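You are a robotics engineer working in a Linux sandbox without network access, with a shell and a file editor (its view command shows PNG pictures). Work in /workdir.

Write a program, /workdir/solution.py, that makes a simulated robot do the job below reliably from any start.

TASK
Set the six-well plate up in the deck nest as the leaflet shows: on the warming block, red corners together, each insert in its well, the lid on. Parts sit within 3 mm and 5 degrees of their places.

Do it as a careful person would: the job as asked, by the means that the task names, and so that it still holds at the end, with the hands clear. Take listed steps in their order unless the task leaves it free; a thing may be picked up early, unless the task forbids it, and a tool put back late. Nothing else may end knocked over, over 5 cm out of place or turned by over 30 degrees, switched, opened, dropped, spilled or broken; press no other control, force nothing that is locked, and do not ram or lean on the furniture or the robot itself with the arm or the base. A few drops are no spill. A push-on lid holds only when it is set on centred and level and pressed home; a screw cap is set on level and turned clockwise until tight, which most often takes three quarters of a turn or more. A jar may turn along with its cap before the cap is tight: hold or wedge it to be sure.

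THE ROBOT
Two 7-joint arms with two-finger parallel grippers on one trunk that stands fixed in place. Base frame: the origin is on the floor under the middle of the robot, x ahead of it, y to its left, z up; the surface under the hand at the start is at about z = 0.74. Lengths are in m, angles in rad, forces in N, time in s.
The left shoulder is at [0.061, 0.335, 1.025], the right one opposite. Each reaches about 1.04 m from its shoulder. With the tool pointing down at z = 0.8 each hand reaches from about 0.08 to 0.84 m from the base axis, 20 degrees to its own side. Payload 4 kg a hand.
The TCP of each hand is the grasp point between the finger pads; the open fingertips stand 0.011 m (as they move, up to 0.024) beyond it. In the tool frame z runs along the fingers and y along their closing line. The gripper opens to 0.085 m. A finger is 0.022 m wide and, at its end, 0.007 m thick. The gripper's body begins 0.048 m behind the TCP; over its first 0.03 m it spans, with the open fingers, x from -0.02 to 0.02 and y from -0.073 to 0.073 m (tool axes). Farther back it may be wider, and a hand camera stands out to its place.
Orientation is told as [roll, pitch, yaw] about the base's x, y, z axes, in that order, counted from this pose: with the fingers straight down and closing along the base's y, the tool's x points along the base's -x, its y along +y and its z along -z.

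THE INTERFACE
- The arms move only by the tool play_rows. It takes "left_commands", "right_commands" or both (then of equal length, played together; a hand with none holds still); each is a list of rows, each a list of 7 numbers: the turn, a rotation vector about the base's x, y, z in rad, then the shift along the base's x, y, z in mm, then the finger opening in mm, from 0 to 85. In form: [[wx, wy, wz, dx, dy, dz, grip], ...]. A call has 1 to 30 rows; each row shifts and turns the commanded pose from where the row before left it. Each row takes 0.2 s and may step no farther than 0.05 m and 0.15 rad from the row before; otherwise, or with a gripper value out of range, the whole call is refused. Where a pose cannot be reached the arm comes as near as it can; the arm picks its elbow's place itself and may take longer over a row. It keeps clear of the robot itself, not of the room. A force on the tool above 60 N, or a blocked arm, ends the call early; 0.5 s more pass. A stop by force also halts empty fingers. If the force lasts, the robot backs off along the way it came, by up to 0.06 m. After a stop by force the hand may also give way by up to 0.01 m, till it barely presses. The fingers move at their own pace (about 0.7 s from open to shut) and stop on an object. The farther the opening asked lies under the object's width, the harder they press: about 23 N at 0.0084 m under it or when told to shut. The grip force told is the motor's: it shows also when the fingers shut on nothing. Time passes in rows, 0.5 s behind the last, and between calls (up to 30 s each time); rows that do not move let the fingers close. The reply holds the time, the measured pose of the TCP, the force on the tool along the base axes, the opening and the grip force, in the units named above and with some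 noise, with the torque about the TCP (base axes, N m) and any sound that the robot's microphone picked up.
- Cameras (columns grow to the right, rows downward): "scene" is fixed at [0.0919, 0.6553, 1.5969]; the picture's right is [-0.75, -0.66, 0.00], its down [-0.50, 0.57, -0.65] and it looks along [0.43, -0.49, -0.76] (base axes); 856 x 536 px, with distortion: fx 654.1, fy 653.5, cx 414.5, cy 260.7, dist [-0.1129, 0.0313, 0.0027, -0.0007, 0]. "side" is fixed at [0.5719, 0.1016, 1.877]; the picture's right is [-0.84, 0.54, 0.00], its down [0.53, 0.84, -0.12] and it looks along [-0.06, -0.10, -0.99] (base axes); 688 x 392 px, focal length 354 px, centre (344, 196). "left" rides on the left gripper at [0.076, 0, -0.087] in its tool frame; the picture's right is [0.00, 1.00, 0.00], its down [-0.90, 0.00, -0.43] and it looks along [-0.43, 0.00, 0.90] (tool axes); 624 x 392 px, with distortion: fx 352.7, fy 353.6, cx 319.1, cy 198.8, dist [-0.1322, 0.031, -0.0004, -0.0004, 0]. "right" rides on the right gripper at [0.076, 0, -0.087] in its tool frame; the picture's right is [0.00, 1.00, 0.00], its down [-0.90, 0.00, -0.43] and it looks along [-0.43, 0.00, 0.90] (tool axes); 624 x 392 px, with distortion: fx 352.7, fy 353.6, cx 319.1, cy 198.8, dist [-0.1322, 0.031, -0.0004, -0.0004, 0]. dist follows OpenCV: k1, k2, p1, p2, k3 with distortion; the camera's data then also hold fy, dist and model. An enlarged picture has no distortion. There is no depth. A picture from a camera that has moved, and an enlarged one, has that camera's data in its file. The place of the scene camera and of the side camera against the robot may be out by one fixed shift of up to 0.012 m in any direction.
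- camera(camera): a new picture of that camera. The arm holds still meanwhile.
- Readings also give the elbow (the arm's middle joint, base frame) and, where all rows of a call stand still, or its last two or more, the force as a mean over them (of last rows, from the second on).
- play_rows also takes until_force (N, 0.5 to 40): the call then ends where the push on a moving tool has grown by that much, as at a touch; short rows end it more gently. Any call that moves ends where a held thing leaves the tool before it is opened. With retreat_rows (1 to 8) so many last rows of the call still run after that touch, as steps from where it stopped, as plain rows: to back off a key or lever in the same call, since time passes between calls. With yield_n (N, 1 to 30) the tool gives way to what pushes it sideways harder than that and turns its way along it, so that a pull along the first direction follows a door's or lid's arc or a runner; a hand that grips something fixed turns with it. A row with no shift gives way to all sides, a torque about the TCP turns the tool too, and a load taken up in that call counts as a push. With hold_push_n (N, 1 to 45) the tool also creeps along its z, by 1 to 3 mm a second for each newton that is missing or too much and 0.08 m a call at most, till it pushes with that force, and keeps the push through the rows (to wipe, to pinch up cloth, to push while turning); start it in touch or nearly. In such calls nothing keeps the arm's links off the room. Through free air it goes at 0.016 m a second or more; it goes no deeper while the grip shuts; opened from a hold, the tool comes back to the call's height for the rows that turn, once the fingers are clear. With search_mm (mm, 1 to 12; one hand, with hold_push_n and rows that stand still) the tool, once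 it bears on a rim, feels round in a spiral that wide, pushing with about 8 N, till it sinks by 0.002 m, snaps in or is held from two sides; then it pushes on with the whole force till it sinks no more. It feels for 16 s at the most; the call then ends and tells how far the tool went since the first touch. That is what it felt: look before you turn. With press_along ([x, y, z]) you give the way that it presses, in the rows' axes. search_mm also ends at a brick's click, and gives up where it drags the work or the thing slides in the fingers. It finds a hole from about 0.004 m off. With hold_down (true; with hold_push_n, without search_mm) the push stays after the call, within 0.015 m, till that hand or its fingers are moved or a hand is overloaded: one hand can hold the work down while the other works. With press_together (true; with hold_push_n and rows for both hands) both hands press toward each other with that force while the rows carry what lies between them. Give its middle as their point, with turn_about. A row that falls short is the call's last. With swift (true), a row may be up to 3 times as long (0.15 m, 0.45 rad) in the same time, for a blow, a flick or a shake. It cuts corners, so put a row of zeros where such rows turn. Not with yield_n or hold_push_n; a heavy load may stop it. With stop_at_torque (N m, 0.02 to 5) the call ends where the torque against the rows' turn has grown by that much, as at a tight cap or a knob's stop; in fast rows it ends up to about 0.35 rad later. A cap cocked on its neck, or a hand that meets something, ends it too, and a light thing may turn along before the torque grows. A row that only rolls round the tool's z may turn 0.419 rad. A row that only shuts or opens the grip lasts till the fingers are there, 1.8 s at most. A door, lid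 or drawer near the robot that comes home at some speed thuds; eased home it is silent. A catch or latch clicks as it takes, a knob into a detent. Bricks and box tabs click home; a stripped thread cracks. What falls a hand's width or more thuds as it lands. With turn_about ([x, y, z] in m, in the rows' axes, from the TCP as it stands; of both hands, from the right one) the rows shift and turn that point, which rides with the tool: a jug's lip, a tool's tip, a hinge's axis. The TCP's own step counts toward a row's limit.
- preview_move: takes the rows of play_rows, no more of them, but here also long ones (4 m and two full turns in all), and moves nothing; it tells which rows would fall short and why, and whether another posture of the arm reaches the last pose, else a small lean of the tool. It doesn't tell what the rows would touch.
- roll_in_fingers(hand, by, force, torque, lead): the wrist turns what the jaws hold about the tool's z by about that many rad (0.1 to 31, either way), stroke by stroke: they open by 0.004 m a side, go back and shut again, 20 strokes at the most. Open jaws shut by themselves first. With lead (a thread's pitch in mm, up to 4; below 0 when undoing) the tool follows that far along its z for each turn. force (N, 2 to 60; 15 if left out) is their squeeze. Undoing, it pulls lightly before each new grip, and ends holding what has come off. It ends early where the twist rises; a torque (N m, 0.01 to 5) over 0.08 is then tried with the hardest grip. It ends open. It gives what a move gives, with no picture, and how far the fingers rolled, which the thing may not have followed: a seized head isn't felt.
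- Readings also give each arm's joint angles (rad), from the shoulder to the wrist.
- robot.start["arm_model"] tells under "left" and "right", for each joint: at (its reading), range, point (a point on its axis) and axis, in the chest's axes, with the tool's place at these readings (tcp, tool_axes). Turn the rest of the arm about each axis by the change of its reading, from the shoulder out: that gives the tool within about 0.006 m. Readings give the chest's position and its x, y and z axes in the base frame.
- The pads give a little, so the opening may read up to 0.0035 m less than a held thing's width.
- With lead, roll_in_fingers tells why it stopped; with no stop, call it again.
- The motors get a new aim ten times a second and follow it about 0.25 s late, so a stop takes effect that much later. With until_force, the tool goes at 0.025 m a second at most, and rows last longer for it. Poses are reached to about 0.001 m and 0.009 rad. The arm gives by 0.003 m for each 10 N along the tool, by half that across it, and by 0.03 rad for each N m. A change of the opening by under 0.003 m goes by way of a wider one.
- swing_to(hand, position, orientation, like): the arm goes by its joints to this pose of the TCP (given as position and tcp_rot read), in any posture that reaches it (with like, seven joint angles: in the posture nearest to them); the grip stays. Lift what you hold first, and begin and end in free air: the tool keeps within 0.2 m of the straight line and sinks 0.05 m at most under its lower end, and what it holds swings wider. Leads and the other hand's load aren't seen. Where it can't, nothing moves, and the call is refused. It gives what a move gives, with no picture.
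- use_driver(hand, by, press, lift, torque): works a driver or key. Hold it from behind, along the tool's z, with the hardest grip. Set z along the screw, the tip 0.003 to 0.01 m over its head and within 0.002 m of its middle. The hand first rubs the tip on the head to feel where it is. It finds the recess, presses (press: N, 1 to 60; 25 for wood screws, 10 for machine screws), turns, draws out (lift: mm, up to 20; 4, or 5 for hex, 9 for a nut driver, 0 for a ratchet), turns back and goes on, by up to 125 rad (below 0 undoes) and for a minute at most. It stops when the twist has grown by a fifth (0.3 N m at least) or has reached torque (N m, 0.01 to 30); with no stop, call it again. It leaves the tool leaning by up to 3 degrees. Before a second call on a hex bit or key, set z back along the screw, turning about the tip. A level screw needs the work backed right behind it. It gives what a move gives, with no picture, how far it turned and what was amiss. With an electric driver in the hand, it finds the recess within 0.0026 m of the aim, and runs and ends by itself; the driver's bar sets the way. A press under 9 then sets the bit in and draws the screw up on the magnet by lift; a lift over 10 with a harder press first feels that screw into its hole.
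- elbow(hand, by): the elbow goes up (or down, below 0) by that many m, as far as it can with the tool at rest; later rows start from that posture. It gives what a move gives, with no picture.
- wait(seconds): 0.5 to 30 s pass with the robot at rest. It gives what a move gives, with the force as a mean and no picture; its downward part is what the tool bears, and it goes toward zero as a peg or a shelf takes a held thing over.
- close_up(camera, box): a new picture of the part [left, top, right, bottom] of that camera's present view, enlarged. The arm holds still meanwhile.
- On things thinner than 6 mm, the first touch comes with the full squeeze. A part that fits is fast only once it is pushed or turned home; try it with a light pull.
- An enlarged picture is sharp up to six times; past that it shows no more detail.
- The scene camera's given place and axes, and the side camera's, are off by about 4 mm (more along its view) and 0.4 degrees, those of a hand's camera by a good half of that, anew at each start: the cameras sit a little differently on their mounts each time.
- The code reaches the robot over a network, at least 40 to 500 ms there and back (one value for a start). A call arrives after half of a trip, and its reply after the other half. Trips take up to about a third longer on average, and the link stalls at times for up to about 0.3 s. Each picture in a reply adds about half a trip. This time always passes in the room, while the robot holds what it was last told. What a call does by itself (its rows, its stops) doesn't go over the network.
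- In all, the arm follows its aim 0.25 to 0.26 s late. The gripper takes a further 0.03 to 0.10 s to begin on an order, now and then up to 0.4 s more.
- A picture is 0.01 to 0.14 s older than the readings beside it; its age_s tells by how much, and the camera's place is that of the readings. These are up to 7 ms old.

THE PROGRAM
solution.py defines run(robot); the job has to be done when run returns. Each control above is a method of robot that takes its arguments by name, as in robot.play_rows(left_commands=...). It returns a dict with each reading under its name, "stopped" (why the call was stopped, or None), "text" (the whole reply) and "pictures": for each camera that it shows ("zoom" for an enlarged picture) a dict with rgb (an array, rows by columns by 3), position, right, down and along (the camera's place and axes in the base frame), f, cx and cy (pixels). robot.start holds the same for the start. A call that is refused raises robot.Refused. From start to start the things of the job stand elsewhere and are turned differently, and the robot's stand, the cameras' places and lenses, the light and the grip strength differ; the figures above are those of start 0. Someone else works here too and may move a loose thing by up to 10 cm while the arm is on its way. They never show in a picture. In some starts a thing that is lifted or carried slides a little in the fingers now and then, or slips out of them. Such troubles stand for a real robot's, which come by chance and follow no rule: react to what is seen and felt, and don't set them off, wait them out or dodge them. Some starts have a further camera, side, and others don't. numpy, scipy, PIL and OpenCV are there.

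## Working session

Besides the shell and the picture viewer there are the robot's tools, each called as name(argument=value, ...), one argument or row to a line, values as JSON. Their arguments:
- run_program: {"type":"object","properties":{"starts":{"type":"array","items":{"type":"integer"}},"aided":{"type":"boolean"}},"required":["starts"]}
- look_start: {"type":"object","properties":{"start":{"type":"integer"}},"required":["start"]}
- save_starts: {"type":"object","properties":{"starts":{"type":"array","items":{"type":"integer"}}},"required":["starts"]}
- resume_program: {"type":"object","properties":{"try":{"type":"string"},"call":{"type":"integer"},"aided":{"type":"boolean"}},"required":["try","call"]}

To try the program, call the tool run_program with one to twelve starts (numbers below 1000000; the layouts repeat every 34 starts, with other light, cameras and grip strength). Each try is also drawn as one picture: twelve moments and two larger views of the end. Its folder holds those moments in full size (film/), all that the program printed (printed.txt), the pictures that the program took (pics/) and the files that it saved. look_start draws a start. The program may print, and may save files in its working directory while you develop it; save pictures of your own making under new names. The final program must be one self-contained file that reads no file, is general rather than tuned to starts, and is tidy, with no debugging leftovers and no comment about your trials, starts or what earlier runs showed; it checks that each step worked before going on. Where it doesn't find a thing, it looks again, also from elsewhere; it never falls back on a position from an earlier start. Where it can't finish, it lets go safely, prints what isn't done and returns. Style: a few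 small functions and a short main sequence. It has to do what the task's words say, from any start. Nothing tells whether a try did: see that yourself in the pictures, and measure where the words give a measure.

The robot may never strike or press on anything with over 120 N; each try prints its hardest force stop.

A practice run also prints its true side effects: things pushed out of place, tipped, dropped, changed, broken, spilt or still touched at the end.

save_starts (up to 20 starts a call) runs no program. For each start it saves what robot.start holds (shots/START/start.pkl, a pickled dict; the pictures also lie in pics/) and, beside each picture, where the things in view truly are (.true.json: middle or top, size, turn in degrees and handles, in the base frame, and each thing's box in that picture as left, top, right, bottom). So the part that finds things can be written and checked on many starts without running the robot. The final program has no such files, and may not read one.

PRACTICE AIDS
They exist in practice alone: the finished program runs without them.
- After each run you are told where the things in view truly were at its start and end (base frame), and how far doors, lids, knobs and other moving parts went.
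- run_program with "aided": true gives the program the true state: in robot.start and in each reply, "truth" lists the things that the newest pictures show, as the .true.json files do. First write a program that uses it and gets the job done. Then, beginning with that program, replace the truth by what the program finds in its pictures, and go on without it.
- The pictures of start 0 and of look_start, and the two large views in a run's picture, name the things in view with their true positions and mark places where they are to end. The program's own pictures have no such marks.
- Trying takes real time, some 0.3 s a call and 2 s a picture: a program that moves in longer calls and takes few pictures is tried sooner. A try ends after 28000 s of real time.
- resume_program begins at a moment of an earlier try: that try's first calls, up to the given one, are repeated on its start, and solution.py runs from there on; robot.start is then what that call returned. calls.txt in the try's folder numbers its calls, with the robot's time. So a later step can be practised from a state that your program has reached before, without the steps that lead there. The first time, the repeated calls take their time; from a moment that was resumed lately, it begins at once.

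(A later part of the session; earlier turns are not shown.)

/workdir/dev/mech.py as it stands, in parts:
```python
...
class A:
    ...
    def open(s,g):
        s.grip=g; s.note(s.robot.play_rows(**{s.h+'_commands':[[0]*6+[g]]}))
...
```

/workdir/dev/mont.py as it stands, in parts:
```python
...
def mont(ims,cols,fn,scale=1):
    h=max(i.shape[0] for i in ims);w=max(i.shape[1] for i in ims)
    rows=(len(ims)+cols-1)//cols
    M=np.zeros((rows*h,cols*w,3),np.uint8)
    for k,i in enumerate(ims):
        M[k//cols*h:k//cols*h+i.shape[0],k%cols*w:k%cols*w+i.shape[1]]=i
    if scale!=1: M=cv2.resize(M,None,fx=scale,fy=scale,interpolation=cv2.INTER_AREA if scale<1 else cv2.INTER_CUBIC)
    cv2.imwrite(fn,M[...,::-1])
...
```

```bash
cd /workdir; ls; ls dev runs; cat dev/vis.py
```

```text
dev
pics
runs
shots
solution.py
start0
dev:
__pycache__
a.png
b.png
calib.py
collect.py
geo.py
lib0.py
mech.py
mont.py
scene0.png
scene1.png
scene2.png
scene3.png
showpics.py
vis.py

runs:
003_start0
004_start1
005_start1
006_start1
007_start0
007_start1
007_start17
007_start19
007_start2
007_start21
007_start3
007_start5
008_start1
import itertools
import cv2
import numpy as np
from scipy.spatial import ConvexHull
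from scipy.spatial.transform import Rotation

MM = 0.001


def pose(x=0.0, y=0.0, z=0.0, roll=0.0, pitch=0.0, yaw=0.0):
    frame = np.eye(4)
    frame[:3, :3] = Rotation.from_euler("xyz", [roll, pitch, yaw]).as_matrix()
    frame[:3, 3] = x, y, z
    return frame


def inverse(frame):
    return np.linalg.inv(frame)


def carry(frame, points):
    return np.asarray(points, float) @ frame[:3, :3].T + frame[:3, 3]


def unit(vectors):
    return vectors / (np.linalg.norm(vectors, axis=-1, keepdims=True) + 1e-12)


def box(xs, ys, zs, fillet=0.0):
    corners = np.array(list(itertools.product(xs, ys, zs)), float)
    if not fillet:
        return corners
    ways = unit(np.array([w for w in itertools.product((0, 1, 2), repeat=3) if max(w) == 2], float))
    signs = np.sign(corners - corners.mean(0))
    return (corners[:, None] + signs[:, None] * fillet * (ways - 1)).reshape(-1, 3)


def ring(radius, z, x=0.0, y=0.0, sides=32):
    angles = np.linspace(0, 2 * np.pi, sides + 1)
    return np.c_[x + radius * np.cos(angles), y + radius * np.sin(angles), np.full(sides + 1, z)]


def outline(corners, z):
    return np.c_[np.array(corners + corners[:1], float), np.full(len(corners) + 1, z)]


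def rectangle(x, y, z):
    return outline([(x, y), (-x, y), (-x, -y), (x, -y)], z)


class Shape:
    def __init__(self, solids, lines=(), undrawn=(), step=2.0):
        hulls = [ConvexHull(np.array(points) * MM) for points in [*solids, *undrawn]]
        self.faces = [np.unique(hull.equations.round(7), axis=0) for hull in hulls]
        self.corners = [hull.points[hull.vertices] for hull in hulls]
        edges = []
        for hull in hulls[:len(solids)]:
            for i, j in ((i, j) for i, row in enumerate(hull.neighbors) for j in row if i < j):
                if hull.equations[i, :3] @ hull.equations[j, :3] < 0.9999:
                    ends = hull.points[np.intersect1d(hull.simplices[i], hull.simplices[j])]
                    edges.append([*ends, hull.equations[i, :3], hull.equations[j, :3]])
        edges += [[a * MM, b * MM, np.zeros(3), np.zeros(3)] for line in lines for a, b in zip(line, line[1:])]
        edges = np.array(edges).reshape(-1, 4, 3)
        lengths = np.linalg.norm(edges[:, 1] - edges[:, 0], axis=1)
        ends = np.cumsum(lengths)
        along = np.arange(step * MM / 2, lengths.sum(), step * MM)
        index = np.searchsorted(ends, along)
        first, last, self.left, self.right = edges[index].transpose(1, 0, 2)
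        self.tangents = unit(last - first)
        self.points = last - self.tangents * (ends[index] - along)[:, None]
        self.sharp = np.sum(self.left * self.right, 1) < 0.3

    def hides(self, points, eye, margin):
        hidden = np.zeros(len(points), bool)
        for faces in self.faces:
            start = points @ faces[:, :3].T + faces[:, 3] - margin
            rate = (eye - points) @ faces[:, :3].T + 1e-12
            enter = np.where(rate < 0, -start / rate, 0).max(1)
            leave = np.where(rate > 0, -start / rate, 1).min(1)
            hidden |= np.maximum(enter, 0) < np.minimum(leave, 1)
        return hidden

    def seen_from(self, eye):
        left, right = (np.sum(normals * (eye - self.points), 1) >= 0 for normals in (self.left, self.right))
        index = np.flatnonzero((left != right) | (left & self.sharp))
        return index[~self.hides(self.points[index], eye, -0.05 * MM)]


class View:
    def __init__(self, picture, frame, screens=()):
        self.rgb = picture["rgb"]
        self.frame = frame
        self.screens = list(screens)
        self.focal = np.array([picture["f"], picture.get("fy", picture["f"])])
        self.centre = np.array([picture["cx"], picture["cy"]])
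        self.dist = np.array(picture.get("dist", np.zeros(5)), float)
        self.smooth = cv2.GaussianBlur(self.rgb.astype(np.float32), (0, 0), 0.7)

    def project(self, points):
        depth = np.maximum(points[..., 2], 1e-4)
        x, y = points[..., 0] / depth, points[..., 1] / depth
        k1, k2, p1, p2, k3 = self.dist
        r2 = np.minimum(x * x + y * y, 2.5)
        gain = 1 + r2 * (k1 + r2 * (k2 + r2 * k3))
        u = x * gain + 2 * p1 * x * y + p2 * (r2 + 2 * x * x)
        v = y * gain + 2 * p2 * x * y + p1 * (r2 + 2 * y * y)
        return np.stack([u, v], -1) * self.focal + self.centre

    def sample(self, pixels):
        pixels = pixels.astype(np.float32)
        return cv2.remap(self.smooth, pixels[..., 0], pixels[..., 1], cv2.INTER_CUBIC, borderMode=cv2.BORDER_REPLICATE)

    def shows(self, points):
        pixels = self.project(carry(inverse(self.frame), points))
        free = np.all((pixels > 3) & (pixels < np.array(self.rgb.shape[1::-1]) - 4), 1)
        for shape, frame, margin in self.screens:
            back = inverse(frame)
            free[free] = ~shape.hides(carry(back, points[free]), carry(back, self.frame[:3, 3]), margin)
        return free

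    def match(self, shape, frame, reach):
        index = shape.seen_from(carry(inverse(frame), self.frame[:3, 3]))
        index = index[self.shows(carry(frame, shape.points[index]))]
        points = shape.points[index]
        if not len(points):
            return points, np.zeros((0, 2)), np.zeros((0, 2)), np.zeros(0)
        local = inverse(self.frame) @ frame
        pixels = self.project(carry(local, points))
        along = unit(self.project(carry(local, points + 1e-4 * shape.tangents[index])) - pixels)
        across = along[:, ::-1] * [1, -1]
        offsets = np.arange(-reach - 1, reach + 1.1, 0.5)
        line = pixels[:, None] + offsets[:, None] * across[:, None]
        profile = np.mean([self.sample(line + k * along[:, None]) for k in (-2, -1, 0, 1, 2)], 0)
        slope = np.linalg.norm(profile[:, 2:] - profile[:, :-2], axis=2)
        before, middle, after = slope[:, :-2], slope[:, 1:-1], slope[:, 2:]
        strength = np.where((middle >= before) & (middle > after), middle ** 2 / (middle ** 2 + 4.0 ** 2), 0)
        best = np.argmax(strength * middle ** 0.3 * np.exp(-(offsets[2:-2] / reach) ** 2), 1)
        before, middle, after, strength = (a[np.arange(len(best)), best] for a in (before, middle, after, strength))
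        shift = offsets[2:-2][best] + np.clip(0.25 * (after - before) / (2 * middle - before - after + 1e-9), -0.3, 0.3)
        return points, pixels + shift[:, None] * across, across, strength


def fit(shape, views, place, slack, reaches=(8, 5, 3, 2, 1.5)):
    """place(change, view) -> the shape's frame; slack: how far each number of change may plausibly go."""
    slack = np.asarray(slack, float)
    change = np.zeros(len(slack))
    for reach in reaches:
        matches = [view.match(shape, place(change, view), reach) for view in views]
        strength = np.concatenate([match[3] for match in matches])

        def misses(change):
            return np.concatenate([
                np.sum((view.project(carry(inverse(view.frame) @ place(change, view), points)) - pixels) * across, 1)
                for view, (points, pixels, across, _) in zip(views, matches)])

        miss = misses(change)
        slopes = np.array([(misses(change + step) - miss) * 1e3 for step in np.diag(slack) * 1e-3]).T
        step = np.zeros(len(slack))
        for _ in range(6):
            weight = strength / (1 + ((miss + slopes @ step) / (0.3 * reach)) ** 2) ** 2 / (0.5 * reach) ** 2
            normal = slopes.T * weight @ slopes + np.eye(len(slack))
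            step = -np.linalg.solve(normal, slopes.T * weight @ miss + change / slack)
        change += step * slack
    miss = misses(change)
    score = np.sum(strength * np.exp(-(miss / 0.8) ** 2)) / max(len(miss), 30)
    return change, score, miss, strength, np.linalg.inv(normal)


def mirrored(points, signs=((1, 1), (-1, 1), (1, -1), (-1, -1))):
    return [np.array(points, float) * [x, y, 1] for x, y in signs]


def fingertip(gap):
    return -32.9 + np.sqrt(57.0 ** 2 - (gap / 2 - 6) ** 2)


def fingers(gap):
    half, tip = gap / 2, fingertip(gap)
    pad = box((-11, 11), (half, half + 7), (tip - 38, tip))
    back = np.r_[box((-7, 7), (half + 5, half + 11), (tip - 10, tip - 9)), box((-8, 8), (half + 5, half + 15), (tip - 40, tip - 39))]
    knuckle = np.r_[box((-19, 19), (half + 3, half + 19), (tip - 37, tip - 50)), box((-19, 19), (6, 20), (-85, -84))]
    link = np.r_[box((-14, 14), (half + 5, half + 31), (tip - 46, tip - 64)), box((-14, 14), (20, half * 0.45 + 55), (-92, -78))]
    return [side for part in (pad, back, knuckle, link) for side in mirrored(part, ((1, 1), (1, -1)))]
```

```bash
cd /workdir; cat dev/mech.py; cat dev/geo.py; cat dev/mont.py; cat dev/calib.py; cat dev/collect.py
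```

```text
import sys; sys.path.insert(0,'/workdir/dev')
from vis import *
import pickle
np.set_printoptions(precision=1,suppress=True,floatmode='fixed',sign=' ')
LOG=open('log.txt','w')
def say(*a): print(*a,file=LOG,flush=True)
class A:
    def __init__(s,robot,h,log): s.robot=robot; s.h=h; s.q=np.zeros(6); s.note(robot.start); s.grip=85; s.log=log
    def note(s,r):
        s.r=r; q=np.r_[r[s.h+'_position'],r[s.h+'_tcp_rot']]; q[5]+=2*np.pi*round((s.q[5]-q[5])/2/np.pi); s.q=q
    def go(s,q,speed=.025,**kw):
        q=np.array(q,float); d=q-s.q
        k=int(max(np.linalg.norm(d[:3])/speed,np.abs(d[3:]).sum()/.09))+1
        t=np.linspace(0,1,k+1)
        if not kw: t=t*t*(3-2*t)
        Q=s.q+t[:,None]*d; R=Rotation.from_euler('xyz',Q[:,3:])
        rows=np.c_[(R[1:]*R[:-1].inv()).as_rotvec(),np.diff(Q[:,:3],axis=0)*1000,np.full(k,s.grip)].tolist()
        for i in range(0,k,30):
            s.note(s.robot.play_rows(**{s.h+'_commands':rows[i:i+30]},**kw))
            if s.r['stopped']: break
        return s.r['stopped']
    def show(s,t): say(t,s.q*1000,s.r[s.h+'_wrist_force'],s.r[s.h+'_finger_gap'],s.r[s.h+'_grasp_force'],(s.r['stopped'] or '')[:90],[l for l in s.r['text'].split('\n') if 'sound' in l or 'heard' in l])
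    def settle(s,q):
        for i in range(10):
            e=np.array(q)-s.q
            if np.abs(e[:2]).max()<.00045 and abs(e[2])<.001 and np.abs(e[3:]).max()<.006: break
            s.go(q)
        say('  settle',i,e*1000)
    def open(s,g):
        s.grip=g; s.note(s.robot.play_rows(**{s.h+'_commands':[[0]*6+[g]]}))
    def pic(s,tag):
        s.note(s.robot.wait(seconds=.5)); p=s.robot.camera(camera=s.h); s.log.append((tag,s.h,p['pictures'][s.h],{k:v for k,v in s.r.items() if k.startswith(s.h)},p.get('truth')))
    def up(s,z): s.go(np.r_[s.q[:2],z,s.q[3:]])
    def down(s,q,tag): s.go(q,speed=.002,until_force=3); s.show(tag)
def run(robot):
    log=[]; L=A(robot,'left',log); R=A(robot,'right',log); N=np.array([.56,-.03]); d=np.radians
    R.go([.35,-.4,1.05,0,0,-.3])
    L.open(20)
    for o,z in [((0,0),.78),((-.068,.06),.74),((-.049,.06),.79)]:
        L.go([*(N+o),.85,0,0,0.0]); L.go([*(N+o),z+.04,0,0,0.0]); L.settle([*(N+o),z+.04,0,0,0.0]); L.down([*(N+o),z+.02,0,0,0.0],'touch'); L.up(.85)
    def job(H,name,xy,yaw,ztip,gap,width,pxy,pyaw,zhover,zend,rel):
        t=fingertip(width)/1000
        H.up(.9); H.open(gap); H.go([*xy,.9,0,0,yaw]); H.pic(name+' high')
        H.go([*xy,ztip+t+.03,0,0,yaw]); H.settle([*xy,ztip+t+.03,0,0,yaw]); H.pic(name+' hover')
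        H.down([*xy,ztip+t,0,0,yaw],'down'); H.settle([*xy,ztip+t,0,0,yaw]); H.open(0); H.show('shut'); H.pic(name+' shut')
        H.up(.9); H.show('lift'); H.pic(name+' lifted')
        H.go([*pxy,.9,0,0,pyaw]); H.go([*pxy,zhover+t,0,0,pyaw]); H.settle([*pxy,zhover+t,0,0,pyaw]); H.pic(name+' over')
        H.down([*pxy,zend+t,0,0,pyaw],name+' placed'); H.pic(name+' placed'); H.open(rel); H.show('open'); H.up(.9); H.pic(name+' after')
        say([ (t['name'],t['centre'],t['yaw'],t['tilt'],t['foot_top_z']) for t in log[-1][4]['things'] if t['centre'][2]>.78 and 'shelf' not in t['name'] and 'leaf' not in t['name']] if isinstance(log[-1][4],dict) else [ (t['name'],t['centre'],t['yaw'],t['tilt'],t['foot_top_z']) for t in log[-1][4] if t['centre'][2]>.78 and 'shelf' not in t['name'] and 'leaf' not in t['name']])
    job(L,'block',(.422,.089),d(107),.742,64,50,N,d(90),.808,.78,60)
    job(L,'plate',(.587,.204),d(56),.748,85,80,N,d(270),.815,.795,85)
    L.go([.35,.4,1.0,0,0,3.5])
    w=.03912
    job(R,'blue',(.553,-.187),-.5,.759,50,29,N+[w/2,w],-d(45),.84,.81,37)
    job(R,'yellow',(.378,-.249),-.5,.759,50,29,N+[w/2,0],-d(135),.84,.81,37)
    job(R,'green',(.441,-.112),-.5,.759,50,29,N+[-w/2,w],-d(45),.84,.81,37)
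    job(R,'lid',(.772,-.299),d(-162),.775,40,14,N,-d(90),.866,.83,30)
    pickle.dump(log,open('log.pkl','wb'))
import numpy as np, cv2, pickle, json
def proj(pic,P):
    P=np.asarray(P,float)-pic['position']
    z=P@pic['along']; x=P@pic['right']/z; y=P@pic['down']/z
    if 'dist' in pic:
        k1,k2,p1,p2,k3=pic['dist']; r2=x*x+y*y; g=1+k1*r2+k2*r2*r2+k3*r2**3
        x,y=x*g+2*p1*x*y+p2*(r2+2*x*x), y*g+p1*(r2+2*y*y)+2*p2*x*y
    return np.stack([x*pic['f']+pic['cx'],y*pic.get('fy',pic['f'])+pic['cy']],-1)
def ray(pic,uv):
    uv=np.asarray(uv,float)
    K=np.array([[pic['f'],0,pic['cx']],[0,pic.get('fy',pic['f']),pic['cy']],[0,0,1]])
    n=cv2.undistortPoints(uv.reshape(-1,1,2),K,np.array(pic.get('dist',[0,0,0,0,0]),float)).reshape(uv.shape)
    return n[...,:1]*pic['right']+n[...,1:]*pic['down']+pic['along']
def hit(pic,uv,z):
    d=ray(pic,uv); return pic['position']+d*((z-pic['position'][2])/d[...,2:])
def ortho(pic,z,x0,x1,y0,y1,res):
    xs=np.arange(x1,x0,-res); ys=np.arange(y1,y0,-res)
    X,Y=np.meshgrid(xs,ys,indexing='ij')
    uv=proj(pic,np.stack([X,Y,np.full_like(X,z)],-1)).astype(np.float32)
    return cv2.remap(pic['rgb'],uv[...,0],uv[...,1],cv2.INTER_CUBIC)
def loadpic(fn):
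    d=json.load(open(fn+'.json'))
    d={k:(np.array(v) if isinstance(v,list) else v) for k,v in d.items()}
    d['rgb']=np.ascontiguousarray(cv2.imread(fn+'.png')[...,::-1]); return d
def truth(s):
    T={}
    for c in ['scene','left','right','side']:
        d=json.load(open(f'/workdir/shots/{s}/pics/000_{c}.true.json'))
        for t in d['things']: T[(t['name'],tuple(t['centre']))]=t
    return list(T.values())
import pickle,cv2,numpy as np,sys
def mont(ims,cols,fn,scale=1):
    h=max(i.shape[0] for i in ims);w=max(i.shape[1] for i in ims)
    rows=(len(ims)+cols-1)//cols
    M=np.zeros((rows*h,cols*w,3),np.uint8)
    for k,i in enumerate(ims):
        M[k//cols*h:k//cols*h+i.shape[0],k%cols*w:k%cols*w+i.shape[1]]=i
    if scale!=1: M=cv2.resize(M,None,fx=scale,fy=scale,interpolation=cv2.INTER_AREA if scale<1 else cv2.INTER_CUBIC)
    cv2.imwrite(fn,M[...,::-1])
if __name__=='__main__':
  for g in range(4):
    ims=[]
    for s in range(g*6,g*6+6):
        st=pickle.load(open(f'shots/{s}/start.pkl','rb'))
        im=st['pictures']['scene']['rgb'].copy()
        cv2.putText(im,str(s),(10,30),0,1,(255,255,0),2)
        ims.append(im)
    mont(ims,2,f'dev/scene{g}.png')
import sys; sys.path.insert(0,'/workdir/dev')
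from vis import *
import pickle
from mont import mont
np.set_printoptions(precision=2,suppress=True,floatmode='fixed',sign=' ')
DOWN=pose(pitch=np.pi)
MOUNT=pose(.0755,0,-.0868,0,-.445,0)@pose(yaw=np.pi/2)
def camframe(p):
    F=np.eye(4); F[:3,:3]=Rotation.from_matrix(np.c_[p['right'],p['down'],p['along']]).as_matrix(); F[:3,3]=p['position']; return F
def mkview(h,p,r,usereading=False):
    F=camframe(p)
    if usereading: F=pose(*r[h+'_position'],*r[h+'_tcp_rot'])@DOWN@MOUNT
    v=View(p,F,[(Shape([],undrawn=fingers(r[h+'_finger_gap']*1000)),F@inverse(MOUNT),.003)]); v.hand=h; return v
def nest(bx=100,by=78,bz=6,dx=75,dy=54,d0=34,d1=46,f=2,ox=73,oy=51.7,pz=61,lx=28,ly=27,ix=65,iy=43.7):
    a=np.r_[box((ix,ox),(oy-ly,oy),(d1,pz-3)),box((ix+2.5,ox),(oy-ly,oy),(pz,pz))]
    b=np.r_[box((ox-lx,ix),(iy,oy),(d1,pz-3)),box((ox-lx,ix),(iy+2.5,oy),(pz,pz))]
    return Shape([box((-bx,bx),(-by,by),(0,bz)),box((-dx,dx),(-dy,dy),(d0,d1),f),*mirrored(a),*mirrored(b)],step=2.5)
def draw(view,shape,frame,sc=2,col=(0,255,0),im=None):
    if im is None: im=cv2.resize(view.rgb,None,fx=sc,fy=sc,interpolation=cv2.INTER_CUBIC)
    idx=shape.seen_from(carry(inverse(frame),view.frame[:3,3])); P=carry(frame,shape.points[idx]); P=P[view.shows(P)]
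    for u in view.project(carry(inverse(view.frame),P)): cv2.circle(im,tuple(((u+.5)*sc-.5).round().astype(int)),0 if sc<3 else 1,col,-1)
    return im
def calib(s,shape,usereading=False,reaches=(12,8,5,3,2,1.5,1.5)):
    N,log=pickle.load(open(f'/workdir/runs/007_start{s}/log.pkl','rb'))
    views=[mkview(h,p,r,usereading) for t,h,p,r in log if t=='cal']
    N0=pose(N[0],N[1],.74,0,0,-np.pi/2)
    def place(c,v):
        k=4 if v.hand=='left' else 10
        return v.frame@inverse(pose(*c[k:k+6]))@inverse(v.frame)@N0@pose(c[0],c[1],c[2],0,0,c[3])
    out=fit(shape,views,place,[.01,.01,.005,.05]+([.002]*3+[.005]*3)*2,reaches)
    return out,views,place,N0
if __name__=='__main__':
    sh=nest()
    for s in [0,1,2,3,5,17,19,21]:
        for ur in (False,True):
            (c,sc,miss,st,cov),views,place,N0=calib(s,sh,ur)
            F=N0@pose(*c[:3],0,0,c[3])
            print(s,ur,round(sc,3),F[:3,3]*1000,c[3:]*1000)
            if s==1 and not ur: mont([draw(views[k],sh,place(c,views[k]),3)[:800,400:1500] for k in (0,3,7,8)],2,'/workdir/dev/a.png',.85)
import sys; sys.path.insert(0,'/workdir/dev')
import numpy as np, pickle, cv2
from scipy.spatial.transform import Rotation as Rot
from geo import *
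R0=np.diag([-1.,1,-1]); SH={'left':np.array([.061,.335,1.025]),'right':np.array([.061,-.335,1.025])}
class X:
    def __init__(s,robot): s.robot=robot; s.r=robot.start; s.yaw={'left':0,'right':0}; s.log=[]
    def cur(s,h):
        q=np.r_[s.r[h+'_position'],s.r[h+'_tcp_rot']]; q[5]+=2*np.pi*round((s.yaw[h]-q[5])/2/np.pi); return q
    def move(s,h,q,grip=85):
        q0=s.cur(h); q=np.array(q,float); d=q-q0
        k=int(max(np.linalg.norm(d[:3])/.04,np.abs(d[3:]).sum()/.14))+1
        Q=np.linspace(q0,q,k+1); R=Rot.from_euler('xyz',Q[:,3:])
        rows=np.c_[(R[1:]*R[:-1].inv()).as_rotvec(),np.diff(Q[:,:3],axis=0)*1000,np.full(k,grip)].tolist()
        for i in range(0,k,30): s.r=s.robot.play_rows(**{h+'_commands':rows[i:i+30]})
        s.yaw[h]=q[5]
        print(h,q.round(3),(s.cur(h)-q).round(3),s.r[h+'_joint angles'],s.r['stopped'])
    def pic(s,h,tag):
        p=s.robot.camera(camera=h)['pictures'][h]; s.log.append((tag,h,p,{k:v for k,v in s.r.items() if k.startswith(h)})); return p
    def view(s,h,T,yaw,dist,lean0=0):
        u=(T-SH[h])[:2]; u/=np.linalg.norm(u)
        for lean in np.arange(lean0,.9,.05):
            R=Rot.from_rotvec([u[1]*lean,-u[0]*lean,0])*Rot.from_euler('z',yaw); M=R.as_matrix()@R0
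            p=T-M@(np.array([-.25,0,.968])*dist+[.076,0,-.087])
            if np.linalg.norm(p-M[:,2]*.3095-SH[h])<.715: break
        e=R.as_euler('xyz'); e[2]+=2*np.pi*round((yaw-e[2])/2/np.pi)
        s.move(h,np.r_[p,e])
def run(robot):
    x=X(robot)
    x.move('right',[.38,-.25,1.1,0,.2,-.0]); x.move('left',[.38,.25,1.1,0,.2,0.0])
    P=[x.pic('left','survey'),x.pic('right','survey')]
    x.move('right',[.6,-.25,1.06,0,.1,-.0]); x.pic('right','survey')
    x.move('right',[.38,-.4,1.1,0,0,-.3])
    x.move('left',[.6,.25,1.06,0,.1,0.0]); x.pic('left','survey')
    x.move('left',[.5,.05,1.06,0,.1,0.0]); p=x.pic('left','survey')
    o=ortho(p,.785,.45,.74,-.2,.3,.002).mean(2)
    d=cv2.blur((o<0.5*np.median(o)).astype(np.float32)*(o>0),(75,54),borderType=cv2.BORDER_CONSTANT); i,j=np.unravel_index(d.argmax(),d.shape)
    N=np.array([.74-i*.002,.3-j*.002,.785]); print(N,d.max())
    x.view('left',N+[.24,0,.02],0.3,.3,.4); x.pic('left','leaf')
    for h,sg in (('left',1),('right',-1)):
        x.move(h,[.5,sg*.12,1.02,0,0,sg*.2])
        for yaw,dist,lean in [(.1,.3,.3),(.1,.26,0),(1.57,.26,0),(1.57,.32,.45),(3.14,.27,0),(4.4,.27,0.1)]:
            x.view(h,N,sg*yaw,dist,lean); x.pic(h,'cal')
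        if h=='left': x.move(h,[.35,.45,1.05,0,0,3.5])
    pickle.dump((N,x.log),open('log.pkl','wb'))
```

```bash
cd /workdir; cat > dev/t1.py <<'E'
import sys; sys.path.insert(0,'/workdir/dev')
import pickle,cv2
from mont import mont
log=pickle.load(open('runs/008_start1/log.pkl','rb'))
print([l[0] for l in log])
for name,fn in (('block','a'),('plate','b')):
    ims=[l[2]['rgb'] for l in log if l[0].startswith(name) and 'shut' not in l[0]]
    mont(ims,2,f'dev/{fn}.png',1.2)
for name,fn in (('yellow','c'),('lid','d')):
    ims=[l[2]['rgb'] for l in log if l[0].startswith(name) and 'shut' not in l[0]]
    mont(ims,2,f'dev/{fn}.png',1.2)
E
python dev/t1.py; cat runs/008_start1/log.txt
```

```text
['block high', 'block hover', 'block shut', 'block lifted', 'block over', 'block placed', 'block after', 'plate high', 'plate hover', 'plate shut', 'plate lifted', 'plate over', 'plate placed', 'plate after', 'blue high', 'blue hover', 'blue shut', 'blue lifted', 'blue over', 'blue placed', 'blue after', 'yellow high', 'yellow hover', 'yellow shut', 'yellow lifted', 'yellow over', 'yellow placed', 'yellow after', 'green high', 'green hover', 'green shut', 'green lifted', 'green over', 'green placed', 'green after', 'lid high', 'lid hover', 'lid shut', 'lid lifted', 'lid over', 'lid placed', 'lid after']
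  settle 2 [ 0.0 -0.1 -0.4  0.0  0.0 -2.0]
touch [560.8 -29.8 810.2   0.0   0.0   2.0] [-0.3, -0.3, 0.8] 0.02 0.1 stopped in row 8 (left hand): the force on the tool changed by as much as was asked; the c []
  settle 1 [ 0.0  0.1 -0.2  0.0  0.0 -1.0]
touch [ 492.2   30.0  773.2    0.0    0.0    1.0] [0.3, 0.5, 1.3] 0.02 0.1 stopped in row 6 (left hand): the force on the tool changed by as much as was asked; the c []
  settle 9 [ 0.9 -0.1 -0.6 -6.0  2.0  3.0]
touch [511.1  29.5 825.5  -3.0   7.0  -3.0] [-1.1, 0.4, -0.1] 0.02 0.5 stopped in row 4 (left hand): the force on the tool changed by as much as was asked; the c []
  settle 9 [ 0.5 -0.3 -1.3 -3.0 -5.0  6.5]
down [ 421.7   89.8  762.8    2.0   -4.0 1869.0] [0.3, 0.0, 0.2] 0.0643 0.1  []
  settle 1 [ 0.4  0.1 -0.5 -4.0 -5.0 -3.5]
shut [  421.9    88.7   763.4     5.0     5.0  1869.0] [-0.9, 0.0, 4.9] 0.0501 25.6  []
lift [  419.9    87.8   900.7     1.0     7.0  1869.0] [-0.1, -0.2, -3.2] 0.0501 25.3  []
  settle 4 [ 0.2  0.4 -0.5  4.0  5.0  1.8]
block placed [ 559.8  -30.2  809.2    4.0    4.0 1571.0] [-0.7, -0.4, -2.4] 0.0501 26.2 stopped in row 13 (left hand): the force on the tool changed by as much as was asked; the  []
open [ 560.5  -30.5  809.6    4.0    4.0 1571.0] [-0.1, 0.7, -0.8] 0.0602 0.1  []
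[('warming block', [0.56, -0.03, 0.791], -90.0, 0, [0.786, 0.796])]
  settle 5 [ 0.2 -0.1  0.6  0.0  2.0  0.4]
down [586.2 202.9 759.2   0.0  -2.0 977.0] [0.1, -0.3, 0.6] 0.0853 0.1  []
  settle 3 [ 0.3 -0.4 -0.5  5.0 -5.0 -0.6]
shut [586.7 204.0 761.6  -5.0   5.0 978.0] [-0.2, -0.3, 0.3] 0.0806 25.4  []
lift [587.0 205.4 900.3  -5.0   7.0 977.0] [0.0, -0.1, -1.0] 0.0806 25.5  []
  settle 9 [ 0.0 -0.3 -0.5  0.0  2.0 -1.8]
plate placed [ 560.8  -29.9  820.0   -2.0   -2.0 4714.2] [-1.2, 0.7, -0.4] 0.0806 25.6 stopped in row 7 (left hand): the force on the tool changed by as much as was asked; the c []
open [ 560.9  -30.0  820.2    0.0   -2.0 4714.2] [0.6, 0.5, 0.4] 0.0855 0.0  []
[('warming block', [0.56, -0.03, 0.791], -90.0, 0, [0.786, 0.796]), ('six-well plate', [0.56, -0.03, 0.806], -90.0, 0, [0.796, 0.816])]
  settle 3 [ 0.3 -0.3  0.9 -5.0  1.0 -1.0]
down [ 553.6 -185.2  783.6   -7.0    3.0 -501.0] [-0.5, 0.3, 0.5] 0.0505 0.0  []
  settle 3 [ 0.2  0.3  0.4 -5.0  2.0 -1.0]
shut [ 552.9 -187.2  782.3    5.0   -2.0 -499.0] [0.5, -0.5, 0.7] 0.0277 25.7  []
lift [ 551.8 -185.9  901.7    5.0    0.0 -501.0] [-0.6, -0.6, -0.9] 0.0277 26.1  []
  settle 3 [-0.4 -0.1 -0.0 -5.0 -1.0  5.6]
blue placed [ 581.7    8.3  843.4   -2.0   -4.0 -791.0] [-1.2, 0.1, 0.9] 0.0277 26.1 stopped in row 13 (right hand): the force on the tool changed by as much as was asked; the []
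open [ 581.8    8.4  843.3   -2.0   -4.0 -791.0] [0.3, 0.5, 1.2] 0.0371 0.1  []
[('warming block', [0.56, -0.03, 0.791], -90.0, 0, [0.786, 0.796]), ('six-well plate', [0.561, -0.03, 0.806], -90.0, 0, [0.796, 0.816]), ('blue well insert', [0.581, 0.009, 0.814], 26.0, 0, [0.801, 0.827])]
  settle 8 [ 0.3  0.3  0.2  1.0 -4.0  3.0]
down [ 378.9 -250.3  781.9    0.0   -2.0 -503.0] [1.0, -0.4, 0.1] 0.0501 0.0  []
  settle 5 [ 0.2  0.2  0.1  2.0 -2.0  4.0]
shut [ 377.8 -249.1  782.6   -2.0    2.0 -504.0] [-0.3, 0.5, 0.3] 0.0286 26.0  []
lift [ 377.7 -249.5  899.9    2.0   -4.0 -504.0] [0.0, -1.0, -0.6] 0.0286 25.7  []
  settle 0 [ 0.1  0.4  0.4 -3.0 -2.0  1.8]
yellow placed [  578.9   -28.8   843.8    -4.0    -3.0 -2349.0] [0.6, 1.1, 0.4] 0.0286 25.9 stopped in row 12 (right hand): the force on the tool changed by as much as was asked; the []
open [  578.9   -28.8   843.8    -4.0    -3.0 -2349.0] [-0.8, -0.4, -0.1] 0.0368 0.1  []
[('warming block', [0.56, -0.03, 0.791], -90.0, 0, [0.786, 0.796]), ('six-well plate', [0.56, -0.03, 0.806], -90.0, 0, [0.796, 0.816]), ('yellow well insert', [0.579, -0.029, 0.814], -53.0, 0, [0.801, 0.827]), ('blue well insert', [0.58, 0.009, 0.814], 26.0, 0, [0.801, 0.827])]
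  settle 1 [-0.3  0.1 -0.8 -2.0  0.0  4.0]
down [ 439.2 -112.4  782.8   -7.0   -4.0 -505.0] [-0.8, -0.5, -0.4] 0.0496 0.1  []
  settle 2 [-0.3 -0.3  0.3 -2.0 -2.0  4.0]
shut [ 441.2 -111.7  782.3    2.0    2.0 -504.0] [0.4, -0.8, 0.9] 0.0287 25.7  []
lift [ 439.8 -111.0  898.9    2.0    0.0 -504.0] [-0.2, -0.6, -0.8] 0.0287 26.0  []
  settle 9 [-1.0 -0.9  0.2  2.0  3.0 -2.4]
green placed [ 540.5    9.5  843.2    2.0    0.0 -784.0] [-0.3, -0.4, 0.4] 0.0287 25.5 stopped in row 14 (right hand): the force on the tool changed by as much as was asked; the []
open [ 540.4    9.4  843.2    2.0    0.0 -784.0] [-0.9, 1.1, 0.1] 0.0371 0.1  []
[('warming block', [0.56, -0.03, 0.791], -90.0, 0, [0.786, 0.796]), ('six-well plate', [0.56, -0.03, 0.806], -90.0, 0, [0.796, 0.816]), ('yellow well insert', [0.579, -0.029, 0.814], -53.0, 0, [0.801, 0.827]), ('green well insert', [0.54, 0.01, 0.814], -139.0, 0, [0.801, 0.827]), ('blue well insert', [0.58, 0.01, 0.814], 26.0, 0, [0.801, 0.827])]
  settle 6 [ 0.3  0.3  0.6 -2.0  4.0  0.6]
down [  771.5  -298.8   799.0    -7.0     0.0 -2827.0] [0.1, 0.6, 0.1] 0.04 0.1  []
  settle 1 [-0.2  0.3  0.7 -2.0  5.0 -0.4]
shut [  772.1  -299.3   798.1     5.0     4.0 -2828.0] [0.2, 0.4, 0.5] 0.0138 26.3  []
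lift [  771.6  -299.4   900.7     4.0     2.0 -2828.0] [-0.8, -0.2, -1.1] 0.0138 25.7  []
  settle 3 [ 0.0 -0.2  0.5 -2.0 -5.0  3.2]
lid placed [  560.2   -30.6   873.8     4.0     7.0 -1575.0] [-0.3, -0.6, 0.1] 0.0138 25.9 stopped in row 10 (right hand): the force on the tool changed by as much as was asked; the []
open [  559.7   -31.0   874.1    -4.0     2.0 -1566.0] [0.4, -0.6, 0.0] 0.0298 0.1  []
[('warming block', [0.56, -0.03, 0.791], -90.0, 0, [0.786, 0.796]), ('six-well plate', [0.56, -0.03, 0.806], -90.0, 0, [0.796, 0.816]), ('yellow well insert', [0.579, -0.029, 0.814], -53.0, 0, [0.801, 0.827]), ('green well insert', [0.54, 0.01, 0.814], -139.0, 0, [0.801, 0.827]), ('blue well insert', [0.58, 0.01, 0.814], 26.0, 0, [0.801, 0.827]), ('deep lid', [0.56, -0.03, 0.826], -90.0, 0, [0.802, 0.849])]
```

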